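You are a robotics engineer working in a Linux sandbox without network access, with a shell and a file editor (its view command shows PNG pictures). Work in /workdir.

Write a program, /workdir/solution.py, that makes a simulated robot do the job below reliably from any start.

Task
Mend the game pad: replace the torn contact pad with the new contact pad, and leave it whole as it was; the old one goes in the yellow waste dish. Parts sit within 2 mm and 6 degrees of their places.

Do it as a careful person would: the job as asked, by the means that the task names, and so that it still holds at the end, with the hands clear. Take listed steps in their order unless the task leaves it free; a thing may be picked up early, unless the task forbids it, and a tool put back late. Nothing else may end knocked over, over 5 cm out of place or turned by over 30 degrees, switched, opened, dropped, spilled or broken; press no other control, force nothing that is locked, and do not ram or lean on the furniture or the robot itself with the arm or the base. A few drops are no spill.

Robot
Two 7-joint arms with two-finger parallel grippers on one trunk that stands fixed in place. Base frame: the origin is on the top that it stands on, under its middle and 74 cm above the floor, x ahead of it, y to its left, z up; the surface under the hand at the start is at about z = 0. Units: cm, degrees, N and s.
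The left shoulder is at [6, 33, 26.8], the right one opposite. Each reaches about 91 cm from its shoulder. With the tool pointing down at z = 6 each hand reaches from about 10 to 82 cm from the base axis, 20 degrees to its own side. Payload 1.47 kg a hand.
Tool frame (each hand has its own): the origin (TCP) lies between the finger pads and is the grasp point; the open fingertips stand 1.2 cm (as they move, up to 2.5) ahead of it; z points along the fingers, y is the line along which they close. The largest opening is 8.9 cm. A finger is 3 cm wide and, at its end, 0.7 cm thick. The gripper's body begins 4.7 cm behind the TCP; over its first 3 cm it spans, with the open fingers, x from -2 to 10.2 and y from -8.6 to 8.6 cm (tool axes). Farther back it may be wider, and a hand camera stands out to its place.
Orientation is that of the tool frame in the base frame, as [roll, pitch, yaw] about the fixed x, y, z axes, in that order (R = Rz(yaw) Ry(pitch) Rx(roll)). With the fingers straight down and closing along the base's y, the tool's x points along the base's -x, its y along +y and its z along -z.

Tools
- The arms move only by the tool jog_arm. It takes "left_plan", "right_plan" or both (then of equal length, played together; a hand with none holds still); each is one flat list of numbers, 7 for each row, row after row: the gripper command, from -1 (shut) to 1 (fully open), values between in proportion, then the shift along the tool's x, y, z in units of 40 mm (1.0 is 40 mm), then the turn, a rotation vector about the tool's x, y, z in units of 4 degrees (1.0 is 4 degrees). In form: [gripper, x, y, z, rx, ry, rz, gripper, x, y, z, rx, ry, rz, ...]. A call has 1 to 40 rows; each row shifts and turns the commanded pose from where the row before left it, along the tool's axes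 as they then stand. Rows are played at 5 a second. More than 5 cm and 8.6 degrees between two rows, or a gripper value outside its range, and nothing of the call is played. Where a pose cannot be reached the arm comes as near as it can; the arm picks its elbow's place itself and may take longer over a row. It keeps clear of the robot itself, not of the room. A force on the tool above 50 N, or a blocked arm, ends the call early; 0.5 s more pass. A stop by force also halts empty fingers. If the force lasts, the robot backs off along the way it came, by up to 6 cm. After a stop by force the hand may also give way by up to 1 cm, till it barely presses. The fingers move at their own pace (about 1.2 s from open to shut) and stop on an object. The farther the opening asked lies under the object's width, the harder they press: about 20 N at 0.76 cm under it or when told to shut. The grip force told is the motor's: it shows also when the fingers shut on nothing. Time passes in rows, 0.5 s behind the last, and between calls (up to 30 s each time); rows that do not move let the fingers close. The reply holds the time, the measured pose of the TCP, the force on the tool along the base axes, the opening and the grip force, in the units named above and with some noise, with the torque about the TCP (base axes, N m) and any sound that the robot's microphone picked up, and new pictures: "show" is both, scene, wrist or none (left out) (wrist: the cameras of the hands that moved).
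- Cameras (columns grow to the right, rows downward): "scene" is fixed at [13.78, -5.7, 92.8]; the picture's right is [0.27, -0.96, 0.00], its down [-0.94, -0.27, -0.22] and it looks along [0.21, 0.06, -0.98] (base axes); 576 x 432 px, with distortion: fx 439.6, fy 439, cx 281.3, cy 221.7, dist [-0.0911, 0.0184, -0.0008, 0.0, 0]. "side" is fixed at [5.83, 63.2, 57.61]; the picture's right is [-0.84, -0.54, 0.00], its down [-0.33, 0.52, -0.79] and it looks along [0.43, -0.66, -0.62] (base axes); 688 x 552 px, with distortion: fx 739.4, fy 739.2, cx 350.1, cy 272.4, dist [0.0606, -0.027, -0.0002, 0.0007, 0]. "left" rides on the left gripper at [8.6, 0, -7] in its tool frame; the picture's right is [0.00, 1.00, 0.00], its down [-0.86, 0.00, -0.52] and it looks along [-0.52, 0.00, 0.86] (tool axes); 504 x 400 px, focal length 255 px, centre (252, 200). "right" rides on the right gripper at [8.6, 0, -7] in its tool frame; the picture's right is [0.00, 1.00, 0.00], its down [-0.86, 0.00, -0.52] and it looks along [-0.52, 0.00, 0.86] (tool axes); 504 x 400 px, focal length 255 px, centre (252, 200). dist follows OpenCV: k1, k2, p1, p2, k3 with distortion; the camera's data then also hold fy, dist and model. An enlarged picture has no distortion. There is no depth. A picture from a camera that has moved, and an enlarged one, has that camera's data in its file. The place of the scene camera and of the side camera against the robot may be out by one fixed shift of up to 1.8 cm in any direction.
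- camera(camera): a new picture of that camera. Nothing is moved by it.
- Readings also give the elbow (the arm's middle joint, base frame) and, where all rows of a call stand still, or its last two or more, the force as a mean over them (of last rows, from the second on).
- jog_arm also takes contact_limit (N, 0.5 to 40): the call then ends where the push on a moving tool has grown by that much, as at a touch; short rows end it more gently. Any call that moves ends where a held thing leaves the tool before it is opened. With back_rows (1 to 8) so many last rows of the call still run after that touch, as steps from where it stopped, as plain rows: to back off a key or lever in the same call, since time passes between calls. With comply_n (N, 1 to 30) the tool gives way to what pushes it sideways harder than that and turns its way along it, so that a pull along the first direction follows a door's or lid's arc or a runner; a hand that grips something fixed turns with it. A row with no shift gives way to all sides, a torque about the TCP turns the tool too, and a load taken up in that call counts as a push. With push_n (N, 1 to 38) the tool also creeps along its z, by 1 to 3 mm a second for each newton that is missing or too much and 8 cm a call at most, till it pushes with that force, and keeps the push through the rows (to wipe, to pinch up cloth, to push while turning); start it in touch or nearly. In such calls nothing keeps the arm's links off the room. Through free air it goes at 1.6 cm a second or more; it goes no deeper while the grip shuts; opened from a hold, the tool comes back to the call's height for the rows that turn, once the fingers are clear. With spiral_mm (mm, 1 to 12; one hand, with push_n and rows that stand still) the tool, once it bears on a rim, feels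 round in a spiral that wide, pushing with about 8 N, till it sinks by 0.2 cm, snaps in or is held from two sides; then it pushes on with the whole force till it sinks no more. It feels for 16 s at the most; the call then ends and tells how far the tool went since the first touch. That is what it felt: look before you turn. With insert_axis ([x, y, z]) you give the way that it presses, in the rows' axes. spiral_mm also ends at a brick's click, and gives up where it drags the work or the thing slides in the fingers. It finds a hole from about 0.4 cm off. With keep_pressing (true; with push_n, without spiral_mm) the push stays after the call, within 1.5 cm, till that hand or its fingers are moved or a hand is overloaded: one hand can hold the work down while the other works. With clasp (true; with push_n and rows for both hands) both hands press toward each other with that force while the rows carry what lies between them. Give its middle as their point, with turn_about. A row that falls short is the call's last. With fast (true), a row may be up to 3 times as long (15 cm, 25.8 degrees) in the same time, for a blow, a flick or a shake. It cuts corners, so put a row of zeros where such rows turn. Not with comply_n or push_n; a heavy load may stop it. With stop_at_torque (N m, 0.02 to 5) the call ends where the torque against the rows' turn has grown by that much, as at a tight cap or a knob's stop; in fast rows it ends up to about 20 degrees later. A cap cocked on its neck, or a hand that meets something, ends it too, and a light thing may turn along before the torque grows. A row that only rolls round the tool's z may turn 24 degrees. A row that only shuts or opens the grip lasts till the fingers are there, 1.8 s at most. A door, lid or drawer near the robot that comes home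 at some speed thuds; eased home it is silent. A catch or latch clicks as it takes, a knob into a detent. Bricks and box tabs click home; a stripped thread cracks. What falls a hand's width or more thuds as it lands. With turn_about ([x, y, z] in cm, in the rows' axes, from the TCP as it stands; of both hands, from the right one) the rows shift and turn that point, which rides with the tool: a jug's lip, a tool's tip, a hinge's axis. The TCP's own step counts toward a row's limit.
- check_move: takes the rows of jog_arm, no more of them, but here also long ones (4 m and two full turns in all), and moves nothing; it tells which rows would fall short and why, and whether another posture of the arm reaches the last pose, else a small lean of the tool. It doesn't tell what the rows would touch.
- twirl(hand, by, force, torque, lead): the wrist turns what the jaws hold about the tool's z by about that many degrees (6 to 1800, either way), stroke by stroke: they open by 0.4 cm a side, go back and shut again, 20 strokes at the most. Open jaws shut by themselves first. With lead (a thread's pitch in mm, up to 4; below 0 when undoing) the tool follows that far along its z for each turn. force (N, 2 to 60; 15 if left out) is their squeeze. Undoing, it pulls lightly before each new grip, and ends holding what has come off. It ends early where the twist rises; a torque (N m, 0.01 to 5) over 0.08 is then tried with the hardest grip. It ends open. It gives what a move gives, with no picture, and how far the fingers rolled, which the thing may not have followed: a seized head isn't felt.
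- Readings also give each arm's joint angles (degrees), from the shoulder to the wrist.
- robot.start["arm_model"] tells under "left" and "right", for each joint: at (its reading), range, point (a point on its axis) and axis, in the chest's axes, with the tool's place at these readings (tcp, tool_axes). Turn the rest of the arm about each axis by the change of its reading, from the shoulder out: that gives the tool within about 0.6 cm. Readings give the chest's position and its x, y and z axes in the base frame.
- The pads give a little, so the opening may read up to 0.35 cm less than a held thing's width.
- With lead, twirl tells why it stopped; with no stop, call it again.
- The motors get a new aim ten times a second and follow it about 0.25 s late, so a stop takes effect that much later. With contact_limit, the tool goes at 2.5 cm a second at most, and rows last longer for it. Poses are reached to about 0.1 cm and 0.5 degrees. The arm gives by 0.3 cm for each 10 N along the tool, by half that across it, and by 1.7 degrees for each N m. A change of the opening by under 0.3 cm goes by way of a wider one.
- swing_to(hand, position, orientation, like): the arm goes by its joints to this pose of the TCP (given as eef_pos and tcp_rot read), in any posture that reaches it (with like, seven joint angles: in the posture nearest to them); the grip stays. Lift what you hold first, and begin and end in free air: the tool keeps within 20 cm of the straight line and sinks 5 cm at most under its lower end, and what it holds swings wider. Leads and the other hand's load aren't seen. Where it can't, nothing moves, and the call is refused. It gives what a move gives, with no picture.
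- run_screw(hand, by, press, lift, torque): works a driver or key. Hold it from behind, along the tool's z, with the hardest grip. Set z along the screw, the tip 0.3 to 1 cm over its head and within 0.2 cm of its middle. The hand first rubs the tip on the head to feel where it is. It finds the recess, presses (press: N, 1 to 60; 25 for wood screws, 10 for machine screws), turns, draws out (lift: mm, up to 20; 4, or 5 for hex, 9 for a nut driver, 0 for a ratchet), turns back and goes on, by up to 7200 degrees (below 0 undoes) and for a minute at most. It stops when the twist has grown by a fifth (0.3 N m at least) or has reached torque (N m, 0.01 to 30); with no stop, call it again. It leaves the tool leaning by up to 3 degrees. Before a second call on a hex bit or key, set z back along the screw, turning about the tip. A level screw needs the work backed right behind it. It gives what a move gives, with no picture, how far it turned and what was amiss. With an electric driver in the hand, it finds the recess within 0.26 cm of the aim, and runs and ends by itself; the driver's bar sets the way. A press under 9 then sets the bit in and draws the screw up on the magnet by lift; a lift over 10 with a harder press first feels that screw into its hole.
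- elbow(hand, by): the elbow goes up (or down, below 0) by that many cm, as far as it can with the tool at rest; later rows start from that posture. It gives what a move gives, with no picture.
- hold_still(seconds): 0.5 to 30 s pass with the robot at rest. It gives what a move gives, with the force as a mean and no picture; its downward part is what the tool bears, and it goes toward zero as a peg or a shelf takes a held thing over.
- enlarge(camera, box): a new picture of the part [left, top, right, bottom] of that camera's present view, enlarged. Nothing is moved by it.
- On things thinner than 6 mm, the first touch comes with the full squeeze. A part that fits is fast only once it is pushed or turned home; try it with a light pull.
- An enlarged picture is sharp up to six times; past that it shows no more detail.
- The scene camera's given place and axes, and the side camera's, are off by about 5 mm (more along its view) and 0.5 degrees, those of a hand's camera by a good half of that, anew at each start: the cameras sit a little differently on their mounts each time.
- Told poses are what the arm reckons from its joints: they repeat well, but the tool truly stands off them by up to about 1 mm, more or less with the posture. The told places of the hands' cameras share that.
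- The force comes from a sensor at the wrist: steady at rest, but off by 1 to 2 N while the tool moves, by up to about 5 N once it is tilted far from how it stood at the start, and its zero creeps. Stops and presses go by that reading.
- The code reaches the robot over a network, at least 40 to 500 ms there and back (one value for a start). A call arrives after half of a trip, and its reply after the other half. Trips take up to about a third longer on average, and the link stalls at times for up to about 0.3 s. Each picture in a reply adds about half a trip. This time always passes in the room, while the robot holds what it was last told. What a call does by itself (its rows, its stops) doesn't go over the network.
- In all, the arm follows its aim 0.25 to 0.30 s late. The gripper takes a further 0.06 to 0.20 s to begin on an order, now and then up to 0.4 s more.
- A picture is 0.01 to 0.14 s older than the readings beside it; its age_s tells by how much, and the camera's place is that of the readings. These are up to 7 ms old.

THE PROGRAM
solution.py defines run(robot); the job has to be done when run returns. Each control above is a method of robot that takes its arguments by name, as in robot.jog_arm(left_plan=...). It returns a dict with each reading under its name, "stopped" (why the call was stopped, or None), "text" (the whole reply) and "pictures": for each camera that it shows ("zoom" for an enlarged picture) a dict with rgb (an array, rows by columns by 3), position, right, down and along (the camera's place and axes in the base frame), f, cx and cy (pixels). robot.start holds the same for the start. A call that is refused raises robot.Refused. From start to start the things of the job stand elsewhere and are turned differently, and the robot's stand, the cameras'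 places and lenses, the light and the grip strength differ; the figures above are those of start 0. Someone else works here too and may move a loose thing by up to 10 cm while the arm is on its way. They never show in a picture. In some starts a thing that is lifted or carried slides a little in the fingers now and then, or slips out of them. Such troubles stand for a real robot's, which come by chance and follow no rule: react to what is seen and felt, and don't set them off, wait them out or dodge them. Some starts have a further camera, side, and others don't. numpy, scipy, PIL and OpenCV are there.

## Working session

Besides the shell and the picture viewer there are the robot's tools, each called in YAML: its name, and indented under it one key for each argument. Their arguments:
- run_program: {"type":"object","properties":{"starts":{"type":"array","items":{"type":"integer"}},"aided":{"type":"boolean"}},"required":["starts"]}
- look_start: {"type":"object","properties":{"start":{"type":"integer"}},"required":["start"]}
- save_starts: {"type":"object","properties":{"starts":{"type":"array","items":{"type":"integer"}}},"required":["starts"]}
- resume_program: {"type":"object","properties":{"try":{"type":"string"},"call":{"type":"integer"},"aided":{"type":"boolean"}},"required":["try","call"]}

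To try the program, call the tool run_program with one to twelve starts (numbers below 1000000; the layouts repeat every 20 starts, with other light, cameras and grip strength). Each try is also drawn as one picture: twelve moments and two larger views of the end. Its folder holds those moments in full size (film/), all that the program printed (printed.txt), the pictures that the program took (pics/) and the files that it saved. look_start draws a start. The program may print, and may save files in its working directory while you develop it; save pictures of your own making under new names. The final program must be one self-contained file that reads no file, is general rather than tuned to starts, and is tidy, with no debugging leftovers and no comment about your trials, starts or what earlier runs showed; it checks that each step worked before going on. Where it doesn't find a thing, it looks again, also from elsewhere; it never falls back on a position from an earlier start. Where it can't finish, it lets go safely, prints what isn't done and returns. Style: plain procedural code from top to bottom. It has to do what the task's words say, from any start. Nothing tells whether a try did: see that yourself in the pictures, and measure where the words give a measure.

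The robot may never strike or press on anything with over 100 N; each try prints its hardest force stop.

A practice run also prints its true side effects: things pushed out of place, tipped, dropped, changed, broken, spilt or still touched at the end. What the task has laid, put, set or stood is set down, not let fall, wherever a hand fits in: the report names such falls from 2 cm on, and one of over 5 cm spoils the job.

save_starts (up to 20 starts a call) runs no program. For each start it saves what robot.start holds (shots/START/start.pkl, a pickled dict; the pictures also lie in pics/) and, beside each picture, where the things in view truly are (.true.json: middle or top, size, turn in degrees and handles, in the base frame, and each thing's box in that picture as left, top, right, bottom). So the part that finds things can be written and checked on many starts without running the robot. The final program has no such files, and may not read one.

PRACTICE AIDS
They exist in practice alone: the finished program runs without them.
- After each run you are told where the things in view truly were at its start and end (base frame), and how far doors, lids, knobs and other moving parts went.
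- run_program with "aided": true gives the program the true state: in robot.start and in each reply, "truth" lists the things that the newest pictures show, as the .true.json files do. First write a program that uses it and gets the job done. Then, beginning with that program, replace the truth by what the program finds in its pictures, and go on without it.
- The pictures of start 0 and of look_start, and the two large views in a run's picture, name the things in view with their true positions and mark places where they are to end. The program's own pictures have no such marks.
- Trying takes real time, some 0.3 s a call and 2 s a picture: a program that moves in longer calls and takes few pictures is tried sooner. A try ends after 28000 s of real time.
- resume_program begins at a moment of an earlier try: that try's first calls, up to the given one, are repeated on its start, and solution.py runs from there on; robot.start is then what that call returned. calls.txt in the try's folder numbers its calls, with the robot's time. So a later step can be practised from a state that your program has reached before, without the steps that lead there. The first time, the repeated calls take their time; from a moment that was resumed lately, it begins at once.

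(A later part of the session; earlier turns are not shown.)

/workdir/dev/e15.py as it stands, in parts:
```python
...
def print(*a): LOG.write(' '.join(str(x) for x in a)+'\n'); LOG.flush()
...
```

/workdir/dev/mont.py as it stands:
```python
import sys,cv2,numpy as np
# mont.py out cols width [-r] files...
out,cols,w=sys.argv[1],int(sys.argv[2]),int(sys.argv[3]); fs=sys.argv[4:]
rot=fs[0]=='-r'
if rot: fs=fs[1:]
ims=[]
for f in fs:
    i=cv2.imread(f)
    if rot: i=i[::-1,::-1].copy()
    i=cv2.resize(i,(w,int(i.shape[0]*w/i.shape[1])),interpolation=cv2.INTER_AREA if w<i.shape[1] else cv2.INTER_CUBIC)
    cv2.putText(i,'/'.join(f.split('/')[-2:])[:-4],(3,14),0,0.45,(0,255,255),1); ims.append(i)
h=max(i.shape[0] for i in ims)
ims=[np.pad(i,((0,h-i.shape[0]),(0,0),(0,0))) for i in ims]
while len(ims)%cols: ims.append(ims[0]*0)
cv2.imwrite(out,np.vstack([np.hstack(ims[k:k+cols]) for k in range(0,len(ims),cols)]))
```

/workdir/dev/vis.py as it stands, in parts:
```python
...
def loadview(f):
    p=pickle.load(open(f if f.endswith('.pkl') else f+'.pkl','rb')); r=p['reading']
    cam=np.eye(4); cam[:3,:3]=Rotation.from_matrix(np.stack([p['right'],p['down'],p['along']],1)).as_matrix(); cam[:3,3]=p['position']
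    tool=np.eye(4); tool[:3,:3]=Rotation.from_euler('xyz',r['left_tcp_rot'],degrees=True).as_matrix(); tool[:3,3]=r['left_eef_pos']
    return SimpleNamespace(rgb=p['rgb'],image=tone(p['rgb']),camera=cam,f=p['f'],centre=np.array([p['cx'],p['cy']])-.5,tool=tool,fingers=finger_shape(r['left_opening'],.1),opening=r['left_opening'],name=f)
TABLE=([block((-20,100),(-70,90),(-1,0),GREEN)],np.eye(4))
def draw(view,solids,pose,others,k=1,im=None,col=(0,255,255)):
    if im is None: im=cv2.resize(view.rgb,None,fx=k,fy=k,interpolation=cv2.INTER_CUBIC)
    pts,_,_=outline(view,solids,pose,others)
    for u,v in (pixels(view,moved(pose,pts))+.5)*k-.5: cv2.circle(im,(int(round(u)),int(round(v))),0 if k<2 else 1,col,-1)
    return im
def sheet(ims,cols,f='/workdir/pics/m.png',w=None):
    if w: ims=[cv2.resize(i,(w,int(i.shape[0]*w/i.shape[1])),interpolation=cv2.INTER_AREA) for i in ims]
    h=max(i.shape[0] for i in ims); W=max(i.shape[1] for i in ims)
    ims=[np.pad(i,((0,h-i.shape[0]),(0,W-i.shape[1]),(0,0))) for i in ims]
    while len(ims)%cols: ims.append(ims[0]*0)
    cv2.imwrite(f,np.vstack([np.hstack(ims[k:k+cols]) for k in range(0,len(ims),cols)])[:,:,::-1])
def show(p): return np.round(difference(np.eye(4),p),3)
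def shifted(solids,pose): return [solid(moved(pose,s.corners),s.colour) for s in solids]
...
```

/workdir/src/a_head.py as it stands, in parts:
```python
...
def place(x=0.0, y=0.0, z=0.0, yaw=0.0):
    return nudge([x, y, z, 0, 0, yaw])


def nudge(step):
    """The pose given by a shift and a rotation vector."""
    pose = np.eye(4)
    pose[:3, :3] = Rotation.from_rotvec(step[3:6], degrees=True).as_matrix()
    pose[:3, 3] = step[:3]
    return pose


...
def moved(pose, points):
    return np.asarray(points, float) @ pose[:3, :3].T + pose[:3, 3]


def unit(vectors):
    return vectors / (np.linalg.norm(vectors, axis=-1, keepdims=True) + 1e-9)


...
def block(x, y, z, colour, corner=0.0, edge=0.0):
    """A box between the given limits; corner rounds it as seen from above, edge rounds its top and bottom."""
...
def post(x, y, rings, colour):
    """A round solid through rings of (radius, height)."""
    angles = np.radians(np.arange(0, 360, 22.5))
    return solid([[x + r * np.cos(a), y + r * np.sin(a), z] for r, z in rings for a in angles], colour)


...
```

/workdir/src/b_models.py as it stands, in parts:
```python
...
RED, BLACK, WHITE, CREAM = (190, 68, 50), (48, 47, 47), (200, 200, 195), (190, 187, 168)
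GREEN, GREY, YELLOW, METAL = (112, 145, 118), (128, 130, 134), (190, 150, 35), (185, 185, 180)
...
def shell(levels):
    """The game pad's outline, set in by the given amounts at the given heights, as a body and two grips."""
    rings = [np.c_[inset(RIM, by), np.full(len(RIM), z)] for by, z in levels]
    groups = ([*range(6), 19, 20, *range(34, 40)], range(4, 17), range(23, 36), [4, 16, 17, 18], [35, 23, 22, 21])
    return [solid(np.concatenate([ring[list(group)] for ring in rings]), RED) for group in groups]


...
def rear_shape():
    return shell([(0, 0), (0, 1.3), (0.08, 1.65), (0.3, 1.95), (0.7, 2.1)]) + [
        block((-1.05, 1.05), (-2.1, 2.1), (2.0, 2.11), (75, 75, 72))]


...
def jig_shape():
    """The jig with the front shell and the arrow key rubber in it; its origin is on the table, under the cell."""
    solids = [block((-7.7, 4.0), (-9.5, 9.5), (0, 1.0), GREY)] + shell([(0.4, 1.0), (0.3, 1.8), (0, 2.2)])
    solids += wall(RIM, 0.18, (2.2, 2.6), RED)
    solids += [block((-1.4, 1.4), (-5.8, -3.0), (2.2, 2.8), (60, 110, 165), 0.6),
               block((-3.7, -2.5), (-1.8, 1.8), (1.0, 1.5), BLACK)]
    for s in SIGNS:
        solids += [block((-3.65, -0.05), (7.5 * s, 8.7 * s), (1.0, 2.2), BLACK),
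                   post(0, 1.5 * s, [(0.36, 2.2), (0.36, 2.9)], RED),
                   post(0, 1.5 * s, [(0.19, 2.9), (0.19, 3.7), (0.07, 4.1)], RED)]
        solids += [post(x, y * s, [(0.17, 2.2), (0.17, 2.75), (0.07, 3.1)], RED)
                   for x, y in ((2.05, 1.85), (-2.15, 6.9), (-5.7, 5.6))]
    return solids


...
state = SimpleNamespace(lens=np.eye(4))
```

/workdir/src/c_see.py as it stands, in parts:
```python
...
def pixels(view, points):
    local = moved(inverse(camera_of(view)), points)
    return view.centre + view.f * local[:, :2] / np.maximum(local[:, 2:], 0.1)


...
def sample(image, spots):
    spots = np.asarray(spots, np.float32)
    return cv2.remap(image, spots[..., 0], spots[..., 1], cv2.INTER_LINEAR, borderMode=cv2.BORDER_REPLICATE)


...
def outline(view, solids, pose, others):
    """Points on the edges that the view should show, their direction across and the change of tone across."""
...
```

View /workdir/start0/pics/000_scene.png

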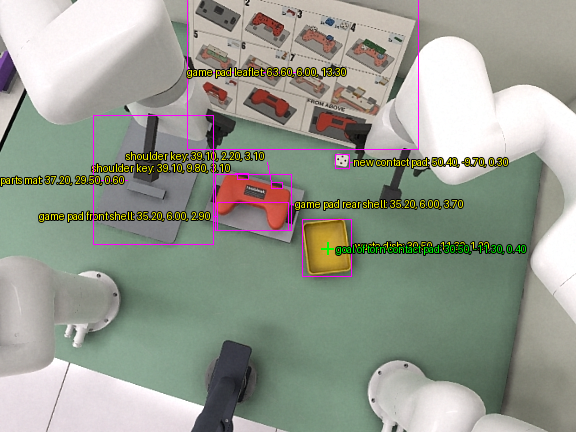

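```bash
cd /workdir; python dev/mont.py pics/m.png 3 504 runs/016_start3/open_{0,1,2,3,4}.png runs/016_start3/closed_2.png; cat dev/e15.py; ls runs/016_start3 | grep -v pkl | tr '\n' ' '
```

```text
LOG=open('log.txt','w')
def print(*a): LOG.write(' '.join(str(x) for x in a)+'\n'); LOG.flush()
def snd(): return ''.join(l[6:] for l in G.last['text'].split('\n') if 'heard' in l)
def st(p):
    d=pose('left')[0]-p; f=G.last['left_ft_force']
    return '%.2f,%.2f,%.2f F%.1f,%.1f,%.1f o%.2f g%.1f %s'%(*d,*f,G.last['left_opening'],G.last['left_grasp_force'],snd().upper())
def mv(p,R=None,**k): goto(p,R,quiet=True,fine=False,**k)
def views(n,P,size,spec):
    for i,(yaw,pitch,dist) in enumerate(spec):
        R=down(yaw,pitch); p=np.array(P)-dist*(R@[-.517,0,.856])-R@[8.6,0,-7]
        z=max(pose('left')[0][2],p[2],10)
        mv([*pose('left')[0][:2],z],w=8.8); mv([*p[:2],z],R); mv(p)
        zoom_at('left',P,size,'%s_%d'%(n,i))
    mv([*pose('left')[0][:2],12]); mv([*P[:2],12],down(90))
def run(robot):
    init(robot); home()
    O=np.array([37,11.]); Q=np.array([44,-10.])
    def pick(p,yaw,w,wo):
        mv([*pose('left')[0][:2],10]); mv([p[0],p[1],10],down(yaw),w=wo)
        mv(p+[0,0,1.6],step=1.5)
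        mv(p,step=.3,contact_limit=4)
        grip('left',w-.8,quiet=True); print('grip',st(p))
    def away(q,wo,z=4,R=None):
        mv([*pose('left')[0][:2],8.5]); mv([*q,8.5],R); mv([*q,z])
        mv([*q,2],contact_limit=3,step=.2); p=pose('left')[0]; grip('left',wo,quiet=True); mv([*q,10]); return p
    big=[(0,-31,20),(0,15,22),(90,15,24),(180,15,22),(90,-31,20)]
    views('closed',[O[0]-1.8,O[1],2.5],22,big)
    small=[(0,-31,16),(0,25,22),(60,25,22),(90,28,22),(180,20,21),(135,0,16)]
    for n,d,tz,yaw,w,wo,c,size,q,spec in [
        ('rear',(.05,0),3.2,90,5,6.5,(-1.8,0,1),18,(11.5,23.5),big),
        ('cell',(0,0),3.85,90,3.2,4,(0,0,.4),6,(6,17),small),
        ('key',(4,3.8),2.7,0,2.4,3.1,(-1.9,0,.9),5,(13,8),small),
        ('keyR',(4,-3.8),2.7,0,2.4,3.1,None,5,(13,1),small),
        ('motor',(-4.1,5.3),2.7,0,1.6,2.4,(.9,0,.7),6,(-12,3),small),
        ('motorR',(-4.1,-5.3),2.7,0,1.6,2.4,None,6,(-12,-3),small),
        ('frame',(0,0),3.15,90,3.6,4.3,(0,0,.3),13,(-5.3,23.5),small),
        ('board',(0,0),2.68,90,3.6,4.3,(0,0,.1),13,(.9,23.5),small)]:
        pick(np.array([*(O+d),tz+tip(w)]),yaw,w,wo)
        if c is not None:
            p=away(Q,wo); views(n,[*(Q+c[:2]),c[2]],size,spec); print(n,p,find(n)[:1])
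            if n=='board':
                for push in (0,4,10):
                    mv([*Q,4],down(90),w=4.2); mv([*Q,2],contact_limit=2,step=.15); print('down',st(np.r_[Q,0]))
                    if push: jog('left',[[G.grip['left'],0,0,0,0,0,0]]*3,quiet=True,push_n=push); print('push',st(np.r_[Q,0]))
                    else: mv([*Q,tip(4.2)+.02]); print('low',st(np.r_[Q,0]))
                    grip('left',2.8,quiet=True); print('shut',st(np.r_[Q,0])); zoom('left',[106,150,398,382],'flat%d'%push)
                    mv([*Q,3.5],step=.3); print('lift',st(np.r_[Q,0]),G.last['stopped']); zoom('left',[106,150,398,382],'flatup%d'%push); tr('board')
                    if G.last['left_grasp_force']>4 and push==10: break
                    mv([*Q,2],contact_limit=2,step=.15); grip('left',4.4,quiet=True)
            else: pick(p,yaw,w,wo)
        away(O+q,wo,4.5)
    views('open',[O[0]-1.8,O[1],2.2],19,big)
    views('seat',[O[0],O[1]+4.4,2.4],8,small)
    views('mseat',[O[0]-3.5,O[1]+5.3,2.4],7,small[:3])
    views('new',[16.3,-5.3,.3],5,[(90,-31,16),(180,20,21),(135,0,16)])
    views('dish',[31.4,-6.4,1.2],16,[(0,-31,20),(90,15,22),(180,15,22)])
board_0.png board_1.png board_2.png board_3.png board_4.png board_5.png calls.txt cell_0.png cell_1.png cell_2.png cell_3.png cell_4.png cell_5.png closed_0.png closed_1.png closed_2.png closed_3.png closed_4.png dish_0.png dish_1.png dish_2.png film film.png flat0.png flat10.png flat4.png flatup0.png flatup10.png flatup4.png frame_0.png frame_1.png frame_2.png frame_3.png frame_4.png frame_5.png key_0.png key_1.png key_2.png key_3.png key_4.png key_5.png log.txt motor_0.png motor_1.png motor_2.png motor_3.png motor_4.png motor_5.png mseat_0.png mseat_1.png mseat_2.png new_0.png new_1.png new_2.png open_0.png open_1.png open_2.png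 open_3.png open_4.png pics printed.txt rear_0.png rear_1.png rear_2.png rear_3.png rear_4.png seat_0.png seat_1.png seat_2.png seat_3.png seat_4.png seat_5.png solution.py 
```

View /workdir/pics/m.png

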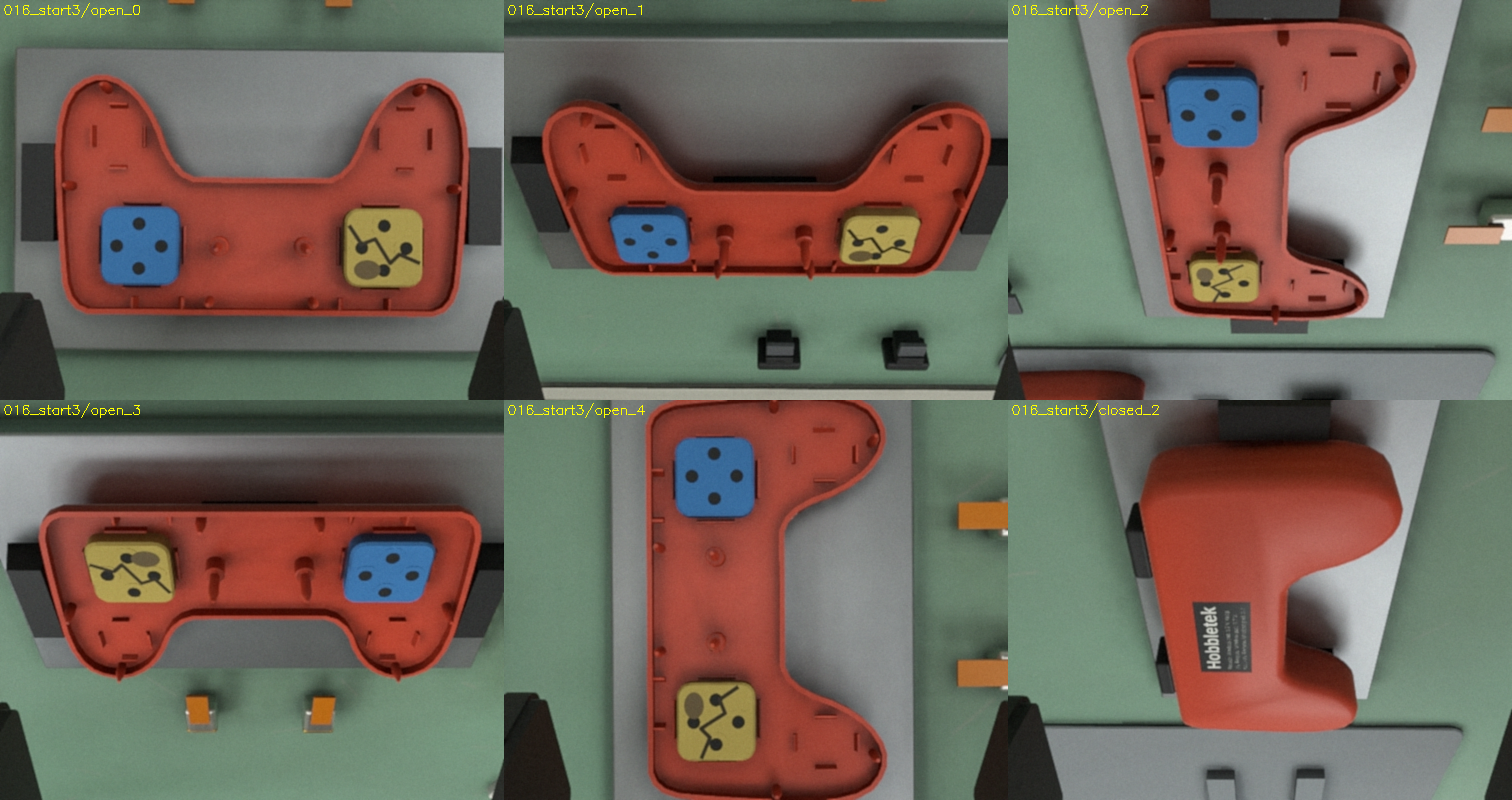

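```bash
cd /workdir; cat >> dev/vis.py <<'EOF'
def quick(view,solids,pose,others,blur=1.0):
    pts,ac,ch=outline(view,solids,pose,others)
    if len(pts)<3: return np.zeros(0)
    key='b%g'%blur
    if not hasattr(view,key): setattr(view,key,cv2.GaussianBlur(view.image,(0,0),blur))
    im=getattr(view,key); s=pixels(view,moved(pose,pts))[:,None]; a=ac[:,None]
    j=(sample(im,s+1.0*blur*a)-sample(im,s-1.0*blur*a))[:,0]
    al=np.maximum(np.sum(j*unit(ch),1),0); al*=(al/(np.linalg.norm(j,axis=1)+1e-6))**2
    return al/(al+.4)
def tune(build,P,views,others,free=None,rounds=((3,.12),(2,.05),(1.2,.025),(1.2,.012)),verbose=True):
    # build(P)->(solids,pose)
    P=dict(P); free=free or list(P)
    def score(P,blur):
        s,p=build(P); return np.concatenate([quick(v,s,p,others,blur) for v in views]).mean()
    for blur,st in rounds:
        best=score(P,blur)
        for rep in range(2):
            for k in free:
                for sg in (1,-1):
                    ok=False
                    for i in range(8):
                        Q=dict(P); Q[k]=P[k]+sg*st*(3 if k[0]=='r' and k[1] in 'xyz' else 1)
                        try: s=score(Q,blur)
                        except Exception as e: break
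                        if s>best+1e-5: P,best,ok=Q,s,True
                        else: break
                    if ok: break
        if verbose: print(blur,round(best,3),{k:round(P[k],2) for k in free})
    return P
def orthov(view,x0,x1,y0,y1,z,res):
    xs=np.arange(x1,x0,-1/res); ys=np.arange(y1,y0,-1/res)
    X,Y=np.meshgrid(xs,ys,indexing='ij')
    uv=pixels(view,np.stack([X,Y,np.full_like(X,z)],-1).reshape(-1,3)).reshape(*X.shape,2).astype(np.float32)
    return cv2.remap(view.rgb,uv[...,0],uv[...,1],cv2.INTER_CUBIC)
EOF
cat > /tmp/t2.py <<'EOF'
exec(open('/workdir/dev/vis.py').read())
R='/workdir/runs/016_start3/'
V=[loadview(R+'open_%d'%i) for i in range(5)]+[loadview(R+'seat_%d'%i) for i in range(6)]
def dots(y,top,col):
    return [block((-1.4,1.4),(y-1.4,y+1.4),(2.2,top),col,.6,.08)]+[post(x,y+d,[(.235,top-.1),(.235,top+.01)],BLACK) for x,d in ((.8,0),(-.8,0),(0,.8),(0,-.8))]
for top in (2.6,2.7,2.8,2.9,3.0):
    state.lens=np.eye(4)
    S=dots(-4.4,top,(60,110,165))+dots(4.4,top,(165,150,70))
    oth=[(jig_shape()[:6],place(37,11)),TABLE]
    p=place(37,11)
    for i in range(3): p,s=fit(V,S,p,oth,(.2,.2,0,0,0,1),(.3,.3,.3,.4,.4,.4))
    print(top,show(p),round(s,3),show(state.lens), np.concatenate([quick(v,S,p,oth) for v in V]).mean())
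EOF
python /tmp/t2.py; python - <<'EOF'
import json,glob
print(open('/workdir/runs/016_start3/log.txt').read()[:3000])
EOF
```

```text
2.6 [3.6984e+01 1.1069e+01 0.0000e+00 0.0000e+00 0.0000e+00 2.8000e-02] 0.6 [-0.286  0.303  0.673  0.832  0.091 -0.33 ] 0.341143
2.7 [37.007 11.064  0.     0.     0.     0.123] 0.725 [-0.286  0.183  0.641  0.285  0.074 -0.192] 0.39211425
2.8 [37.027 11.062  0.     0.     0.     0.116] 0.765 [-0.271  0.109  0.528 -0.091 -0.002 -0.121] 0.39544246
2.9 [37.031 11.055  0.     0.     0.    -0.165] 0.659 [-0.293  0.027  0.445 -0.51   0.055  0.141] 0.3479335
3.0 [37.05  11.048  0.     0.     0.    -0.326] 0.552 [-0.356 -0.029  0.321 -0.823  0.246  0.26 ] 0.29669318
t=1.7 p=[46.27, -35.16, 47.12] r=[-180.0, 0.3, 160.2] F=[0.3, 0.2, -0.2] o=8.87 g=0.0   [-3.1, -8.3, 0.1, 85.4, -0.1, 102.7, -163.2] [6.99, -33.01, 56.59]
t=4.0 p=[38.56, 14.2, 30.0] r=[-180.0, -0.1, -89.8] F=[0.0, 0.2, -0.3] o=8.87 g=0.1   [29.7, -20.1, 0.2, 125.2, 0.1, 74.8, -60.0] [1.49, 35.52, 56.1]
grip -0.02,-0.04,0.06 F-2.6,0.3,0.7 o5.00 g27.8 
rear [ 43.98 -10.05   2.9 ] [{'name': 'game pad rear shell', 'centre': [42.1, -10.0, 1.1], 'size': [15.0, 8.7, 2.1], 'yaw': -90.0, 'tilt': 0, 'foot_top_z': [0.0, 2.1]}]
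grip 0.06,-0.01,0.02 F0.5,0.1,-0.5 o5.00 g27.2 
grip -0.02,0.02,-0.03 F-3.1,0.1,1.1 o3.20 g27.3 
cell [44.05 -9.99  2.7 ] [{'name': 'pouch cell', 'centre': [44.0, -10.0, 0.4], 'size': [2.6, 3.2, 0.8], 'yaw': -90.0, 'tilt': 0, 'foot_top_z': [0.0, 0.8]}]
grip 0.01,0.03,0.01 F-0.3,-0.3,0.0 o3.20 g27.5 
grip 0.07,0.04,0.00 F0.0,-0.2,-0.3 o2.39 g27.3 
key [ 43.92 -10.1    2.98] [{'name': 'shoulder key', 'centre': [42.0, -10.1, 0.9], 'size': [2.4, 2.3, 1.8], 'yaw': -90.0, 'tilt': 0, 'foot_top_z': [0.0, 1.8]}]
grip -0.04,0.04,-0.02 F0.0,-0.5,-0.9 o2.39 g26.8 
grip 0.07,0.05,0.03 F-0.2,-0.2,-0.3 o2.39 g27.1 
grip 0.00,0.02,0.00 F-0.3,0.2,-0.5 o1.60 g20.1 
motor [43.95 -9.91  2.98] [{'name': 'rumble motor', 'centre': [44.9, -10.0, 0.8], 'size': [1.6, 3.7, 1.5], 'yaw': -90.0, 'tilt': 0, 'foot_top_z': [0.0, 1.5]}]
grip 0.01,-0.03,0.10 F-0.2,-0.6,-0.5 o1.60 g22.5 
grip 0.04,0.04,0.02 F-0.3,1.6,-0.8 o1.60 g19.6 
grip -0.01,0.00,0.02 F-0.3,-0.2,-0.7 o3.60 g27.5 
frame [ 44.11 -10.05   2.54] [{'name': 'inner frame', 'centre': [44.0, -10.0, 0.3], 'size': [10.8, 3.6, 0.7], 'yaw': -90.0, 'tilt': 0, 'foot_top_z': [0.0, 0.7]}]
grip -0.01,0.04,0.03 F0.1,-0.3,-0.5 o3.60 g22.7 
grip 0.04,0.01,0.03 F0.0,-0.3,-0.2 o3.60 g27.5 
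board [44.08 -9.95  2.44] [{'name': 'game pad board', 'centre': [44.0, -10.0, 0.2], 'size': [11.0, 3.6, 0.4], 'yaw': -90.0, 'tilt': 0, 'foot_top_z': [0.0, 0.4]}]
down 0.01,0.00,2.39 F0.1,0.1,-0.7 o4.25 g0.4 
low 0.01,0.00,2.39 F0.2,0.1,-0.7 o4.25 g0.7 
shut 0.13,-0.06,2.63 F0.3,0.6,3.3 o2.84 g0.0 
lift -0.12,0.08,3.23 F0.1,0.3,-1.0 o2.84 g0.1  None
    game pad board [43.5, -9.9, 0.2] -89.0 0 [0.0, 0.4]
down 0.03,-0.02,2.51 F-0.1,-0.2,-0.3 o4.25 g0.3 
push 0.08,-0.06,2.49 F-0.9,1.1,4.2 o4.25 g0.8 
shut 0.05,-0.17,2.63 F-0.5,-0.7,6.2 o2.84 g2.7 
lift -0.07,0.21,3.01 F0.0,-0.2,-0.7 o2.75 g0.0  None
    game pad board [43.5, -10.0, 0.2] -90.0 0 [0.0, 0.4]
down 0.11,-0.02,2.52 F0.1,-0.1,-0.6 o4.25 g0.2 
push 0.07,-0.19,2.42 F-3.0,1.5,10.4 o4.36 g3.3 
shut 0.22,-0.26,2.60 F-1.6,1.2,11.5 o2.92 g4.7 
lift 0.20,-0.21,2.63 F0.3,0.1,0.0 o2.75 g0.2  stopped in row 3 (left hand): the held thing left the tool; the commanded pose is now the measured one
    game pad board [43.7, -10.2, 0.2] -90.0 0 [0.0, 0.4]
```

```bash
cd /workdir; cat > /tmp/t3.py <<'EOF'
exec(open('/workdir/dev/vis.py').read())
R='/workdir/runs/016_start3/'
V=[loadview(R+'open_%d'%i) for i in range(5)]+[loadview(R+'seat_%d'%i) for i in range(6)]
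def dots(y,top,col):
    return [block((-1.4,1.4),(y-1.4,y+1.4),(2.2,top),col,.6,.08)]+[post(x,y+d,[(.235,top-.1),(.235,top+.01)],BLACK) for x,d in ((.8,0),(-.8,0),(0,.8),(0,-.8))]
f0=[v.f for v in V]
for k in (.98,.99,1,1.01,1.02,1.03):
    state.lens=np.eye(4)
    for v,f in zip(V,f0): v.f=f*k
    top=2.8
    S=dots(-4.4,top,(60,110,165))+dots(4.4,top,(165,150,70))
    oth=[(jig_shape()[:6],place(37,11)),TABLE]
    p=place(37,11)
    for i in range(3): p,s=fit(V,S,p,oth,(.2,.2,0,0,0,1),(.3,.3,.3,.4,.4,.4))
    print(k,show(p),round(s,3),show(state.lens), np.concatenate([quick(v,S,p,oth) for v in V]).mean())
for v,f in zip(V,f0): v.f=f
state.lens=nudge([-0.271,0.109,0.528,-0.091,-0.002,-0.121])
V=[loadview(R+'open_%d'%i) for i in range(5)]+[loadview(R+'closed_%d'%i) for i in range(5)]
oth=[(jig_shape()[1:6]+shifted(rear_shape(),place(0,0,2.6)),place(37.02,11.05)),TABLE]
def build(P):
    S=[block((P['x0'],P['x1']),(-P['y'],P['y']),(0,P['h']),GREY)]
    for s in SIGNS: S+=[block((P['b0'],P['b1']),(P['by0']*s,P['by1']*s),(P['h'],P['bh']),BLACK)]
    return S,place(37.02,11.05)
P=tune(build,dict(x0=-7.7,x1=4.0,y=9.5,h=.8,b0=-3.65,b1=-.05,by0=7.5,by1=8.7,bh=2.2),V,oth)
S,p=build(P)
sheet([draw(v,S,p,oth) for v in V[:9]],3)
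EOF
time python /tmp/t3.py
```

```text
0.98 [37.026 11.062  0.     0.     0.     0.081] 0.775 [-0.269  0.122  0.913 -0.05  -0.008 -0.087] 0.39660266
0.99 [37.026 11.062  0.     0.     0.     0.095] 0.771 [-0.273  0.114  0.722 -0.075  0.003 -0.103] 0.39651743
1 [37.027 11.062  0.     0.     0.     0.116] 0.765 [-0.271  0.109  0.528 -0.091 -0.002 -0.121] 0.39544246
1.01 [37.028 11.063  0.     0.     0.     0.144] 0.766 [-0.271  0.104  0.336 -0.107 -0.002 -0.155] 0.3953933
1.02 [37.026 11.063  0.     0.     0.     0.132] 0.76 [-0.274  0.094  0.149 -0.14   0.006 -0.162] 0.3925677
1.03 [37.026 11.063  0.     0.     0.     0.144] 0.756 [-0.275  0.088 -0.046 -0.155  0.013 -0.171] 0.39108193
3 0.52 {'x0': -7.7, 'x1': 4.36, 'y': 9.62, 'h': 0.92, 'b0': -3.65, 'b1': -0.05, 'by0': 7.38, 'by1': 8.82, 'bh': 2.32}
2 0.505 {'x0': -7.75, 'x1': 4.36, 'y': 9.62, 'h': 1.02, 'b0': -3.7, 'b1': -0.05, 'by0': 7.33, 'by1': 8.82, 'bh': 2.32}
1.2 0.447 {'x0': -7.75, 'x1': 4.36, 'y': 9.62, 'h': 1.04, 'b0': -3.7, 'b1': -0.1, 'by0': 7.36, 'by1': 8.82, 'bh': 2.32}
1.2 0.449 {'x0': -7.76, 'x1': 4.37, 'y': 9.64, 'h': 1.06, 'b0': -3.71, 'b1': -0.09, 'by0': 7.36, 'by1': 8.82, 'bh': 2.32}
real	0m16.101s
user	0m25.744s
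sys	0m1.138s
```

View /workdir/pics/m.png

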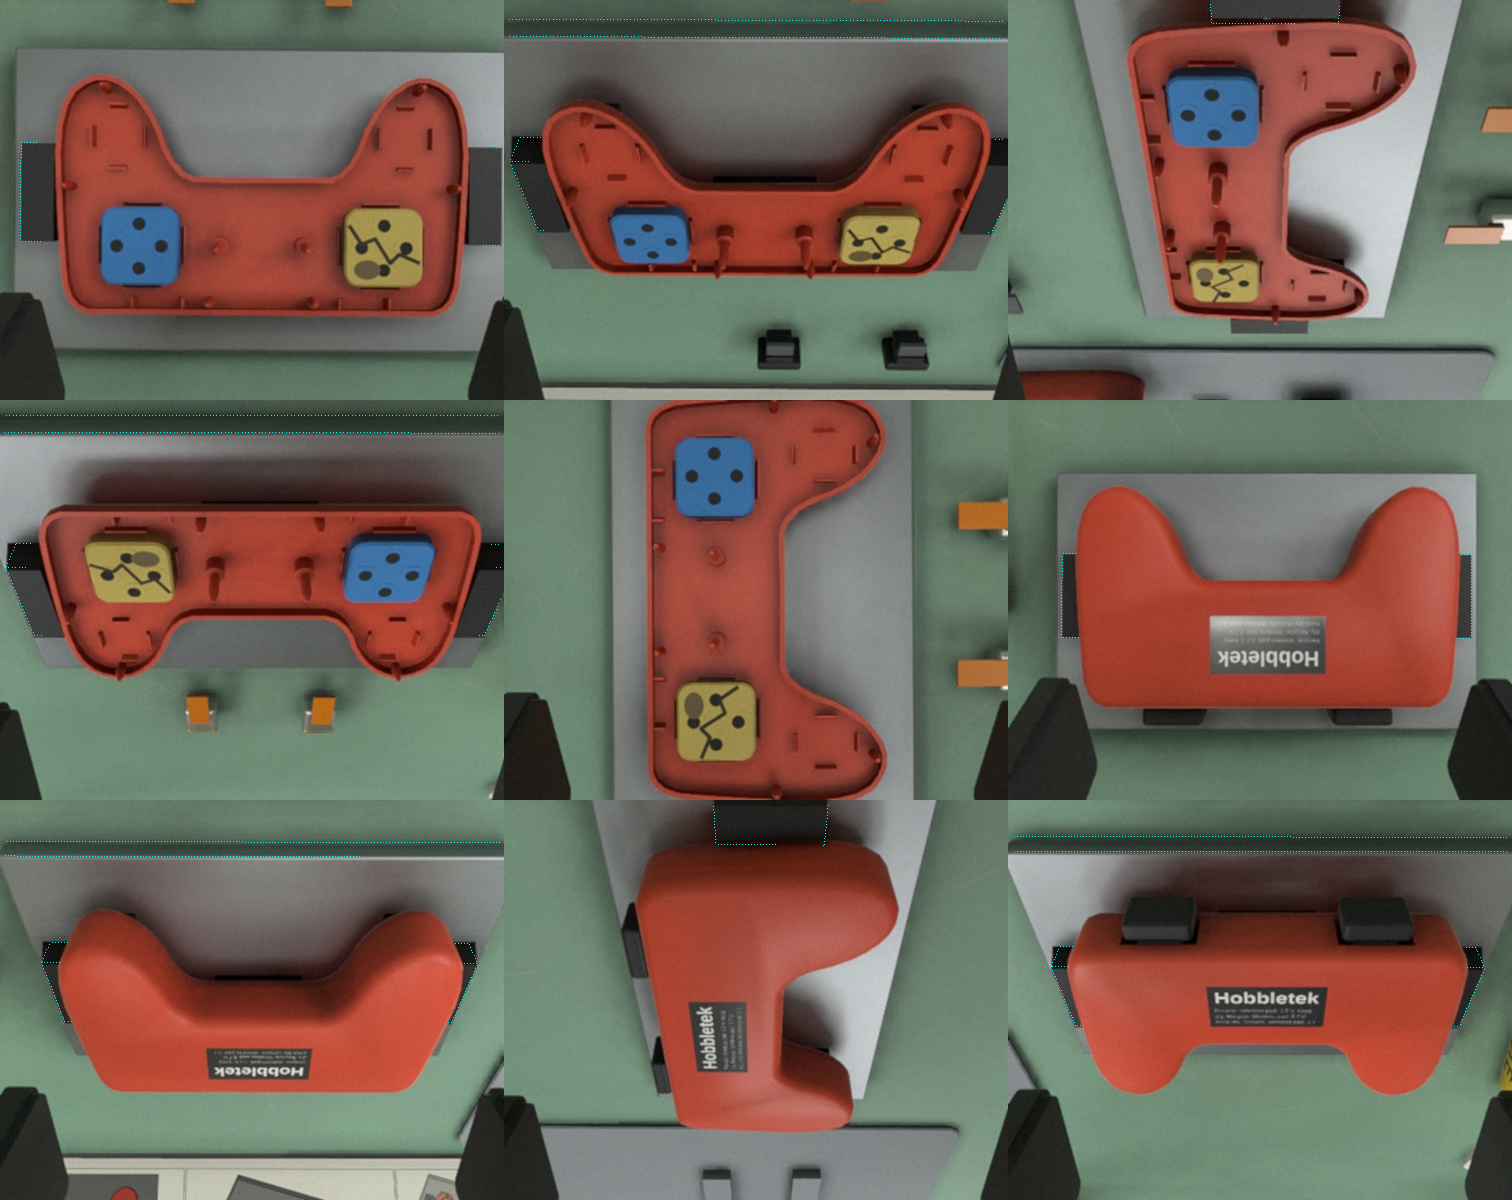

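```bash
cd /workdir; cat > /tmp/t3.py <<'EOF'
exec(open('/workdir/dev/vis.py').read())
R='/workdir/runs/016_start3/'
state.lens=nudge([-0.271,0.109,0.528,-0.091,-0.002,-0.121])
V=[loadview(R+'open_%d'%i) for i in range(5)]+[loadview(R+'closed_%d'%i) for i in range(5)]
O=place(37.02,11.05)
oth=[(jig_shape()[1:6]+shifted(rear_shape(),place(0,0,2.6)),O),TABLE]
def build(P):
    S=[block((P['x0'],P['x1']),(-P['y'],P['y']),(0,P['h']),(140,125,145))]
    return S,O
P=tune(build,dict(x0=-7.7,x1=4.3,y=9.2,h=1.),V,oth)
oth=[(build(P)[0],O),TABLE]
def build2(P):
    return shell([(P['a0'],P['z0']),(P['a1'],P['z1']),(P['a2'],2.2),(P['a3'],2.6)]),O
P=tune(build2,dict(a0=.5,z0=1.1,a1=.15,z1=1.6,a2=0,a3=0),V[:5],oth)
S,p=build2(P)
ims=[draw(v,S,p,oth) for v in V[:4]]
V=[loadview(R+'rear_%d'%i) for i in range(5)]
def build3(P):
    return shell([(P['a0'],0),(P['a1'],P['z1']),(P['a2'],P['z2']),(P['a3'],P['z3']),(P['a4'],P['z4'])])+[block((P['l0'],P['l1']),(-P['ly'],P['ly']),(1.9,max(P['lz'],P['z4']+.005)),(75,75,72))],place(P['x'],P['y'],0,P['rz'])
P=tune(build3,dict(x=43.95,y=-10,rz=0,a0=0,a1=0,z1=1.3,a2=.08,z2=1.65,a3=.3,z3=1.95,a4=.7,z4=2.1,l0=-1.05,l1=1.05,ly=2.1,lz=2.11),V,[TABLE])
S,p=build3(P)
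ims+=[draw(v,S,p,[TABLE]) for v in V]
sheet(ims,3)
EOF
time python /tmp/t3.py
```

```text
3 0.252 {'x0': -7.7, 'x1': 4.3, 'y': 9.2, 'h': 0.88}
2 0.232 {'x0': -7.65, 'x1': 4.3, 'y': 9.2, 'h': 0.83}
1.2 0.197 {'x0': -7.65, 'x1': 4.25, 'y': 9.17, 'h': 0.83}
1.2 0.197 {'x0': -7.65, 'x1': 4.25, 'y': 9.15, 'h': 0.84}
3 0.442 {'a0': 0.38, 'z0': 1.1, 'a1': 0.15, 'z1': 1.6, 'a2': 0.12, 'a3': 0}
2 0.385 {'a0': 0.38, 'z0': 1.15, 'a1': 0.15, 'z1': 1.65, 'a2': 0.02, 'a3': 0}
1.2 0.306 {'a0': 0.41, 'z0': 1.15, 'a1': 0.15, 'z1': 1.68, 'a2': 0.02, 'a3': -0.03}
1.2 0.307 {'a0': 0.41, 'z0': 1.15, 'a1': 0.15, 'z1': 1.68, 'a2': 0.03, 'a3': -0.04}
3 0.457 {'x': 43.95, 'y': -10, 'rz': 0.0, 'a0': 0, 'a1': 0, 'z1': 1.3, 'a2': 0.08, 'z2': 1.77, 'a3': 0.3, 'z3': 1.83, 'a4': 0.7, 'z4': 2.1, 'l0': -1.05, 'l1': 1.17, 'ly': 2.1, 'lz': 2.11}
2 0.438 {'x': 43.95, 'y': -10, 'rz': -0.15, 'a0': 0, 'a1': 0, 'z1': 1.3, 'a2': 0.08, 'z2': 1.77, 'a3': 0.3, 'z3': 1.83, 'a4': 0.7, 'z4': 2.1, 'l0': -1.05, 'l1': 1.12, 'ly': 2.15, 'lz': 2.11}
1.2 0.393 {'x': 43.98, 'y': -9.97, 'rz': -0.08, 'a0': 0, 'a1': 0, 'z1': 1.25, 'a2': 0.08, 'z2': 1.72, 'a3': 0.27, 'z3': 1.83, 'a4': 0.78, 'z4': 2.1, 'l0': -1.07, 'l1': 1.09, 'ly': 2.15, 'lz': 2.08}
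1.2 0.394 {'x': 43.99, 'y': -9.97, 'rz': -0.15, 'a0': 0, 'a1': 0, 'z1': 1.25, 'a2': 0.08, 'z2': 1.72, 'a3': 0.27, 'z3': 1.83, 'a4': 0.78, 'z4': 2.1, 'l0': -1.07, 'l1': 1.09, 'ly': 2.15, 'lz': 2.08}
real	0m8.279s
user	0m8.317s
sys	0m0.108s
```

View /workdir/pics/m.png

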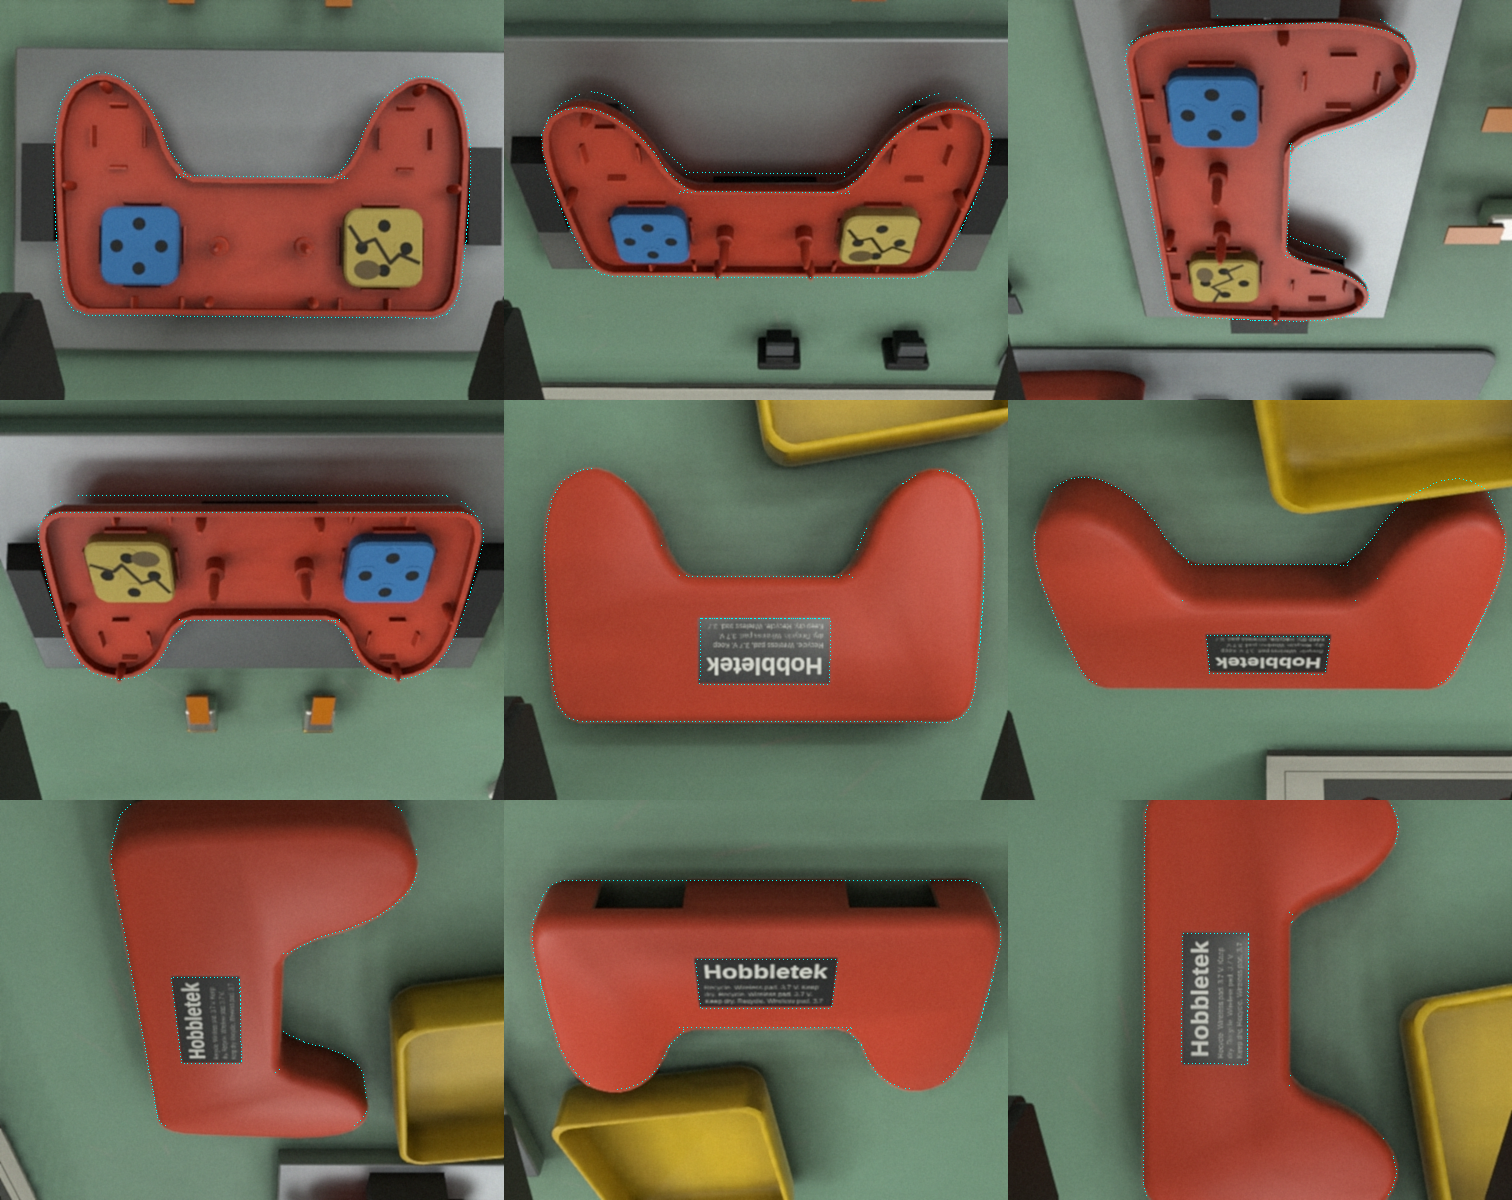

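```bash
cd /workdir; python - <<'EOF'
import re
f='/workdir/src/b_models.py'; s=open(f).read()
s=s.replace("""shell([(0, 0), (0, 1.3), (0.08, 1.65), (0.3, 1.95), (0.7, 2.1)]) + [
        block((-1.05, 1.05), (-2.1, 2.1), (2.0, 2.11), (75, 75, 72))]""","""shell([(0, 0), (0, 1.25), (0.08, 1.7), (0.28, 1.86), (0.78, 2.1)]) + [
        block((-1.08, 1.08), (-2.15, 2.15), (2.0, 2.105), (75, 75, 72))]""")
s=s.replace("""[block((-7.7, 4.0), (-9.5, 9.5), (0, 1.0), GREY)] + shell([(0.4, 1.0), (0.3, 1.8), (0, 2.2)])""","""[block((-7.65, 4.25), (-9.15, 9.15), (0, 0.8), GREY)] + shell([(0.08, 2.0), (0, 2.2)])""")
s=s.replace("block((-3.7, -2.5), (-1.8, 1.8), (1.0, 1.5), BLACK)]","block((-2.0, 2.0), (-1.8, 1.8), (0.8, 2.0), BLACK)]")
s=s.replace("block((-3.65, -0.05), (7.5 * s, 8.7 * s), (1.0, 2.2), BLACK)","block((-3.7, -0.1), (7.5 * s, 8.8 * s), (0.8, 2.3), BLACK)")
open(f,'w').write(s)
EOF
cat > /tmp/t4.py <<'EOF'
exec(open('/workdir/dev/vis.py').read())
R='/workdir/runs/016_start3/'
state.lens=nudge([-0.271,0.109,0.528,-0.091,-0.002,-0.121])
n=sys.argv[1]; c={'cell':(44,-10),'key':(42.02,-10.1),'motor':(44,-10),'frame':(44,-10),'board':(44,-10)}[n]
V=[loadview(R+n+'_%d'%i) for i in range(6)]
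S=globals()[n+'_shape']()
p,s=fit(V,S,place(*c),[TABLE],(.2,.2,0,0,0,2)); print(show(p),s)
sheet([draw(v,S,p,[TABLE]) for v in V],3)
EOF
python /tmp/t4.py key
```

```text
[ 41.975 -10.072   0.      0.      0.      0.338] 0.6653136531365313
```

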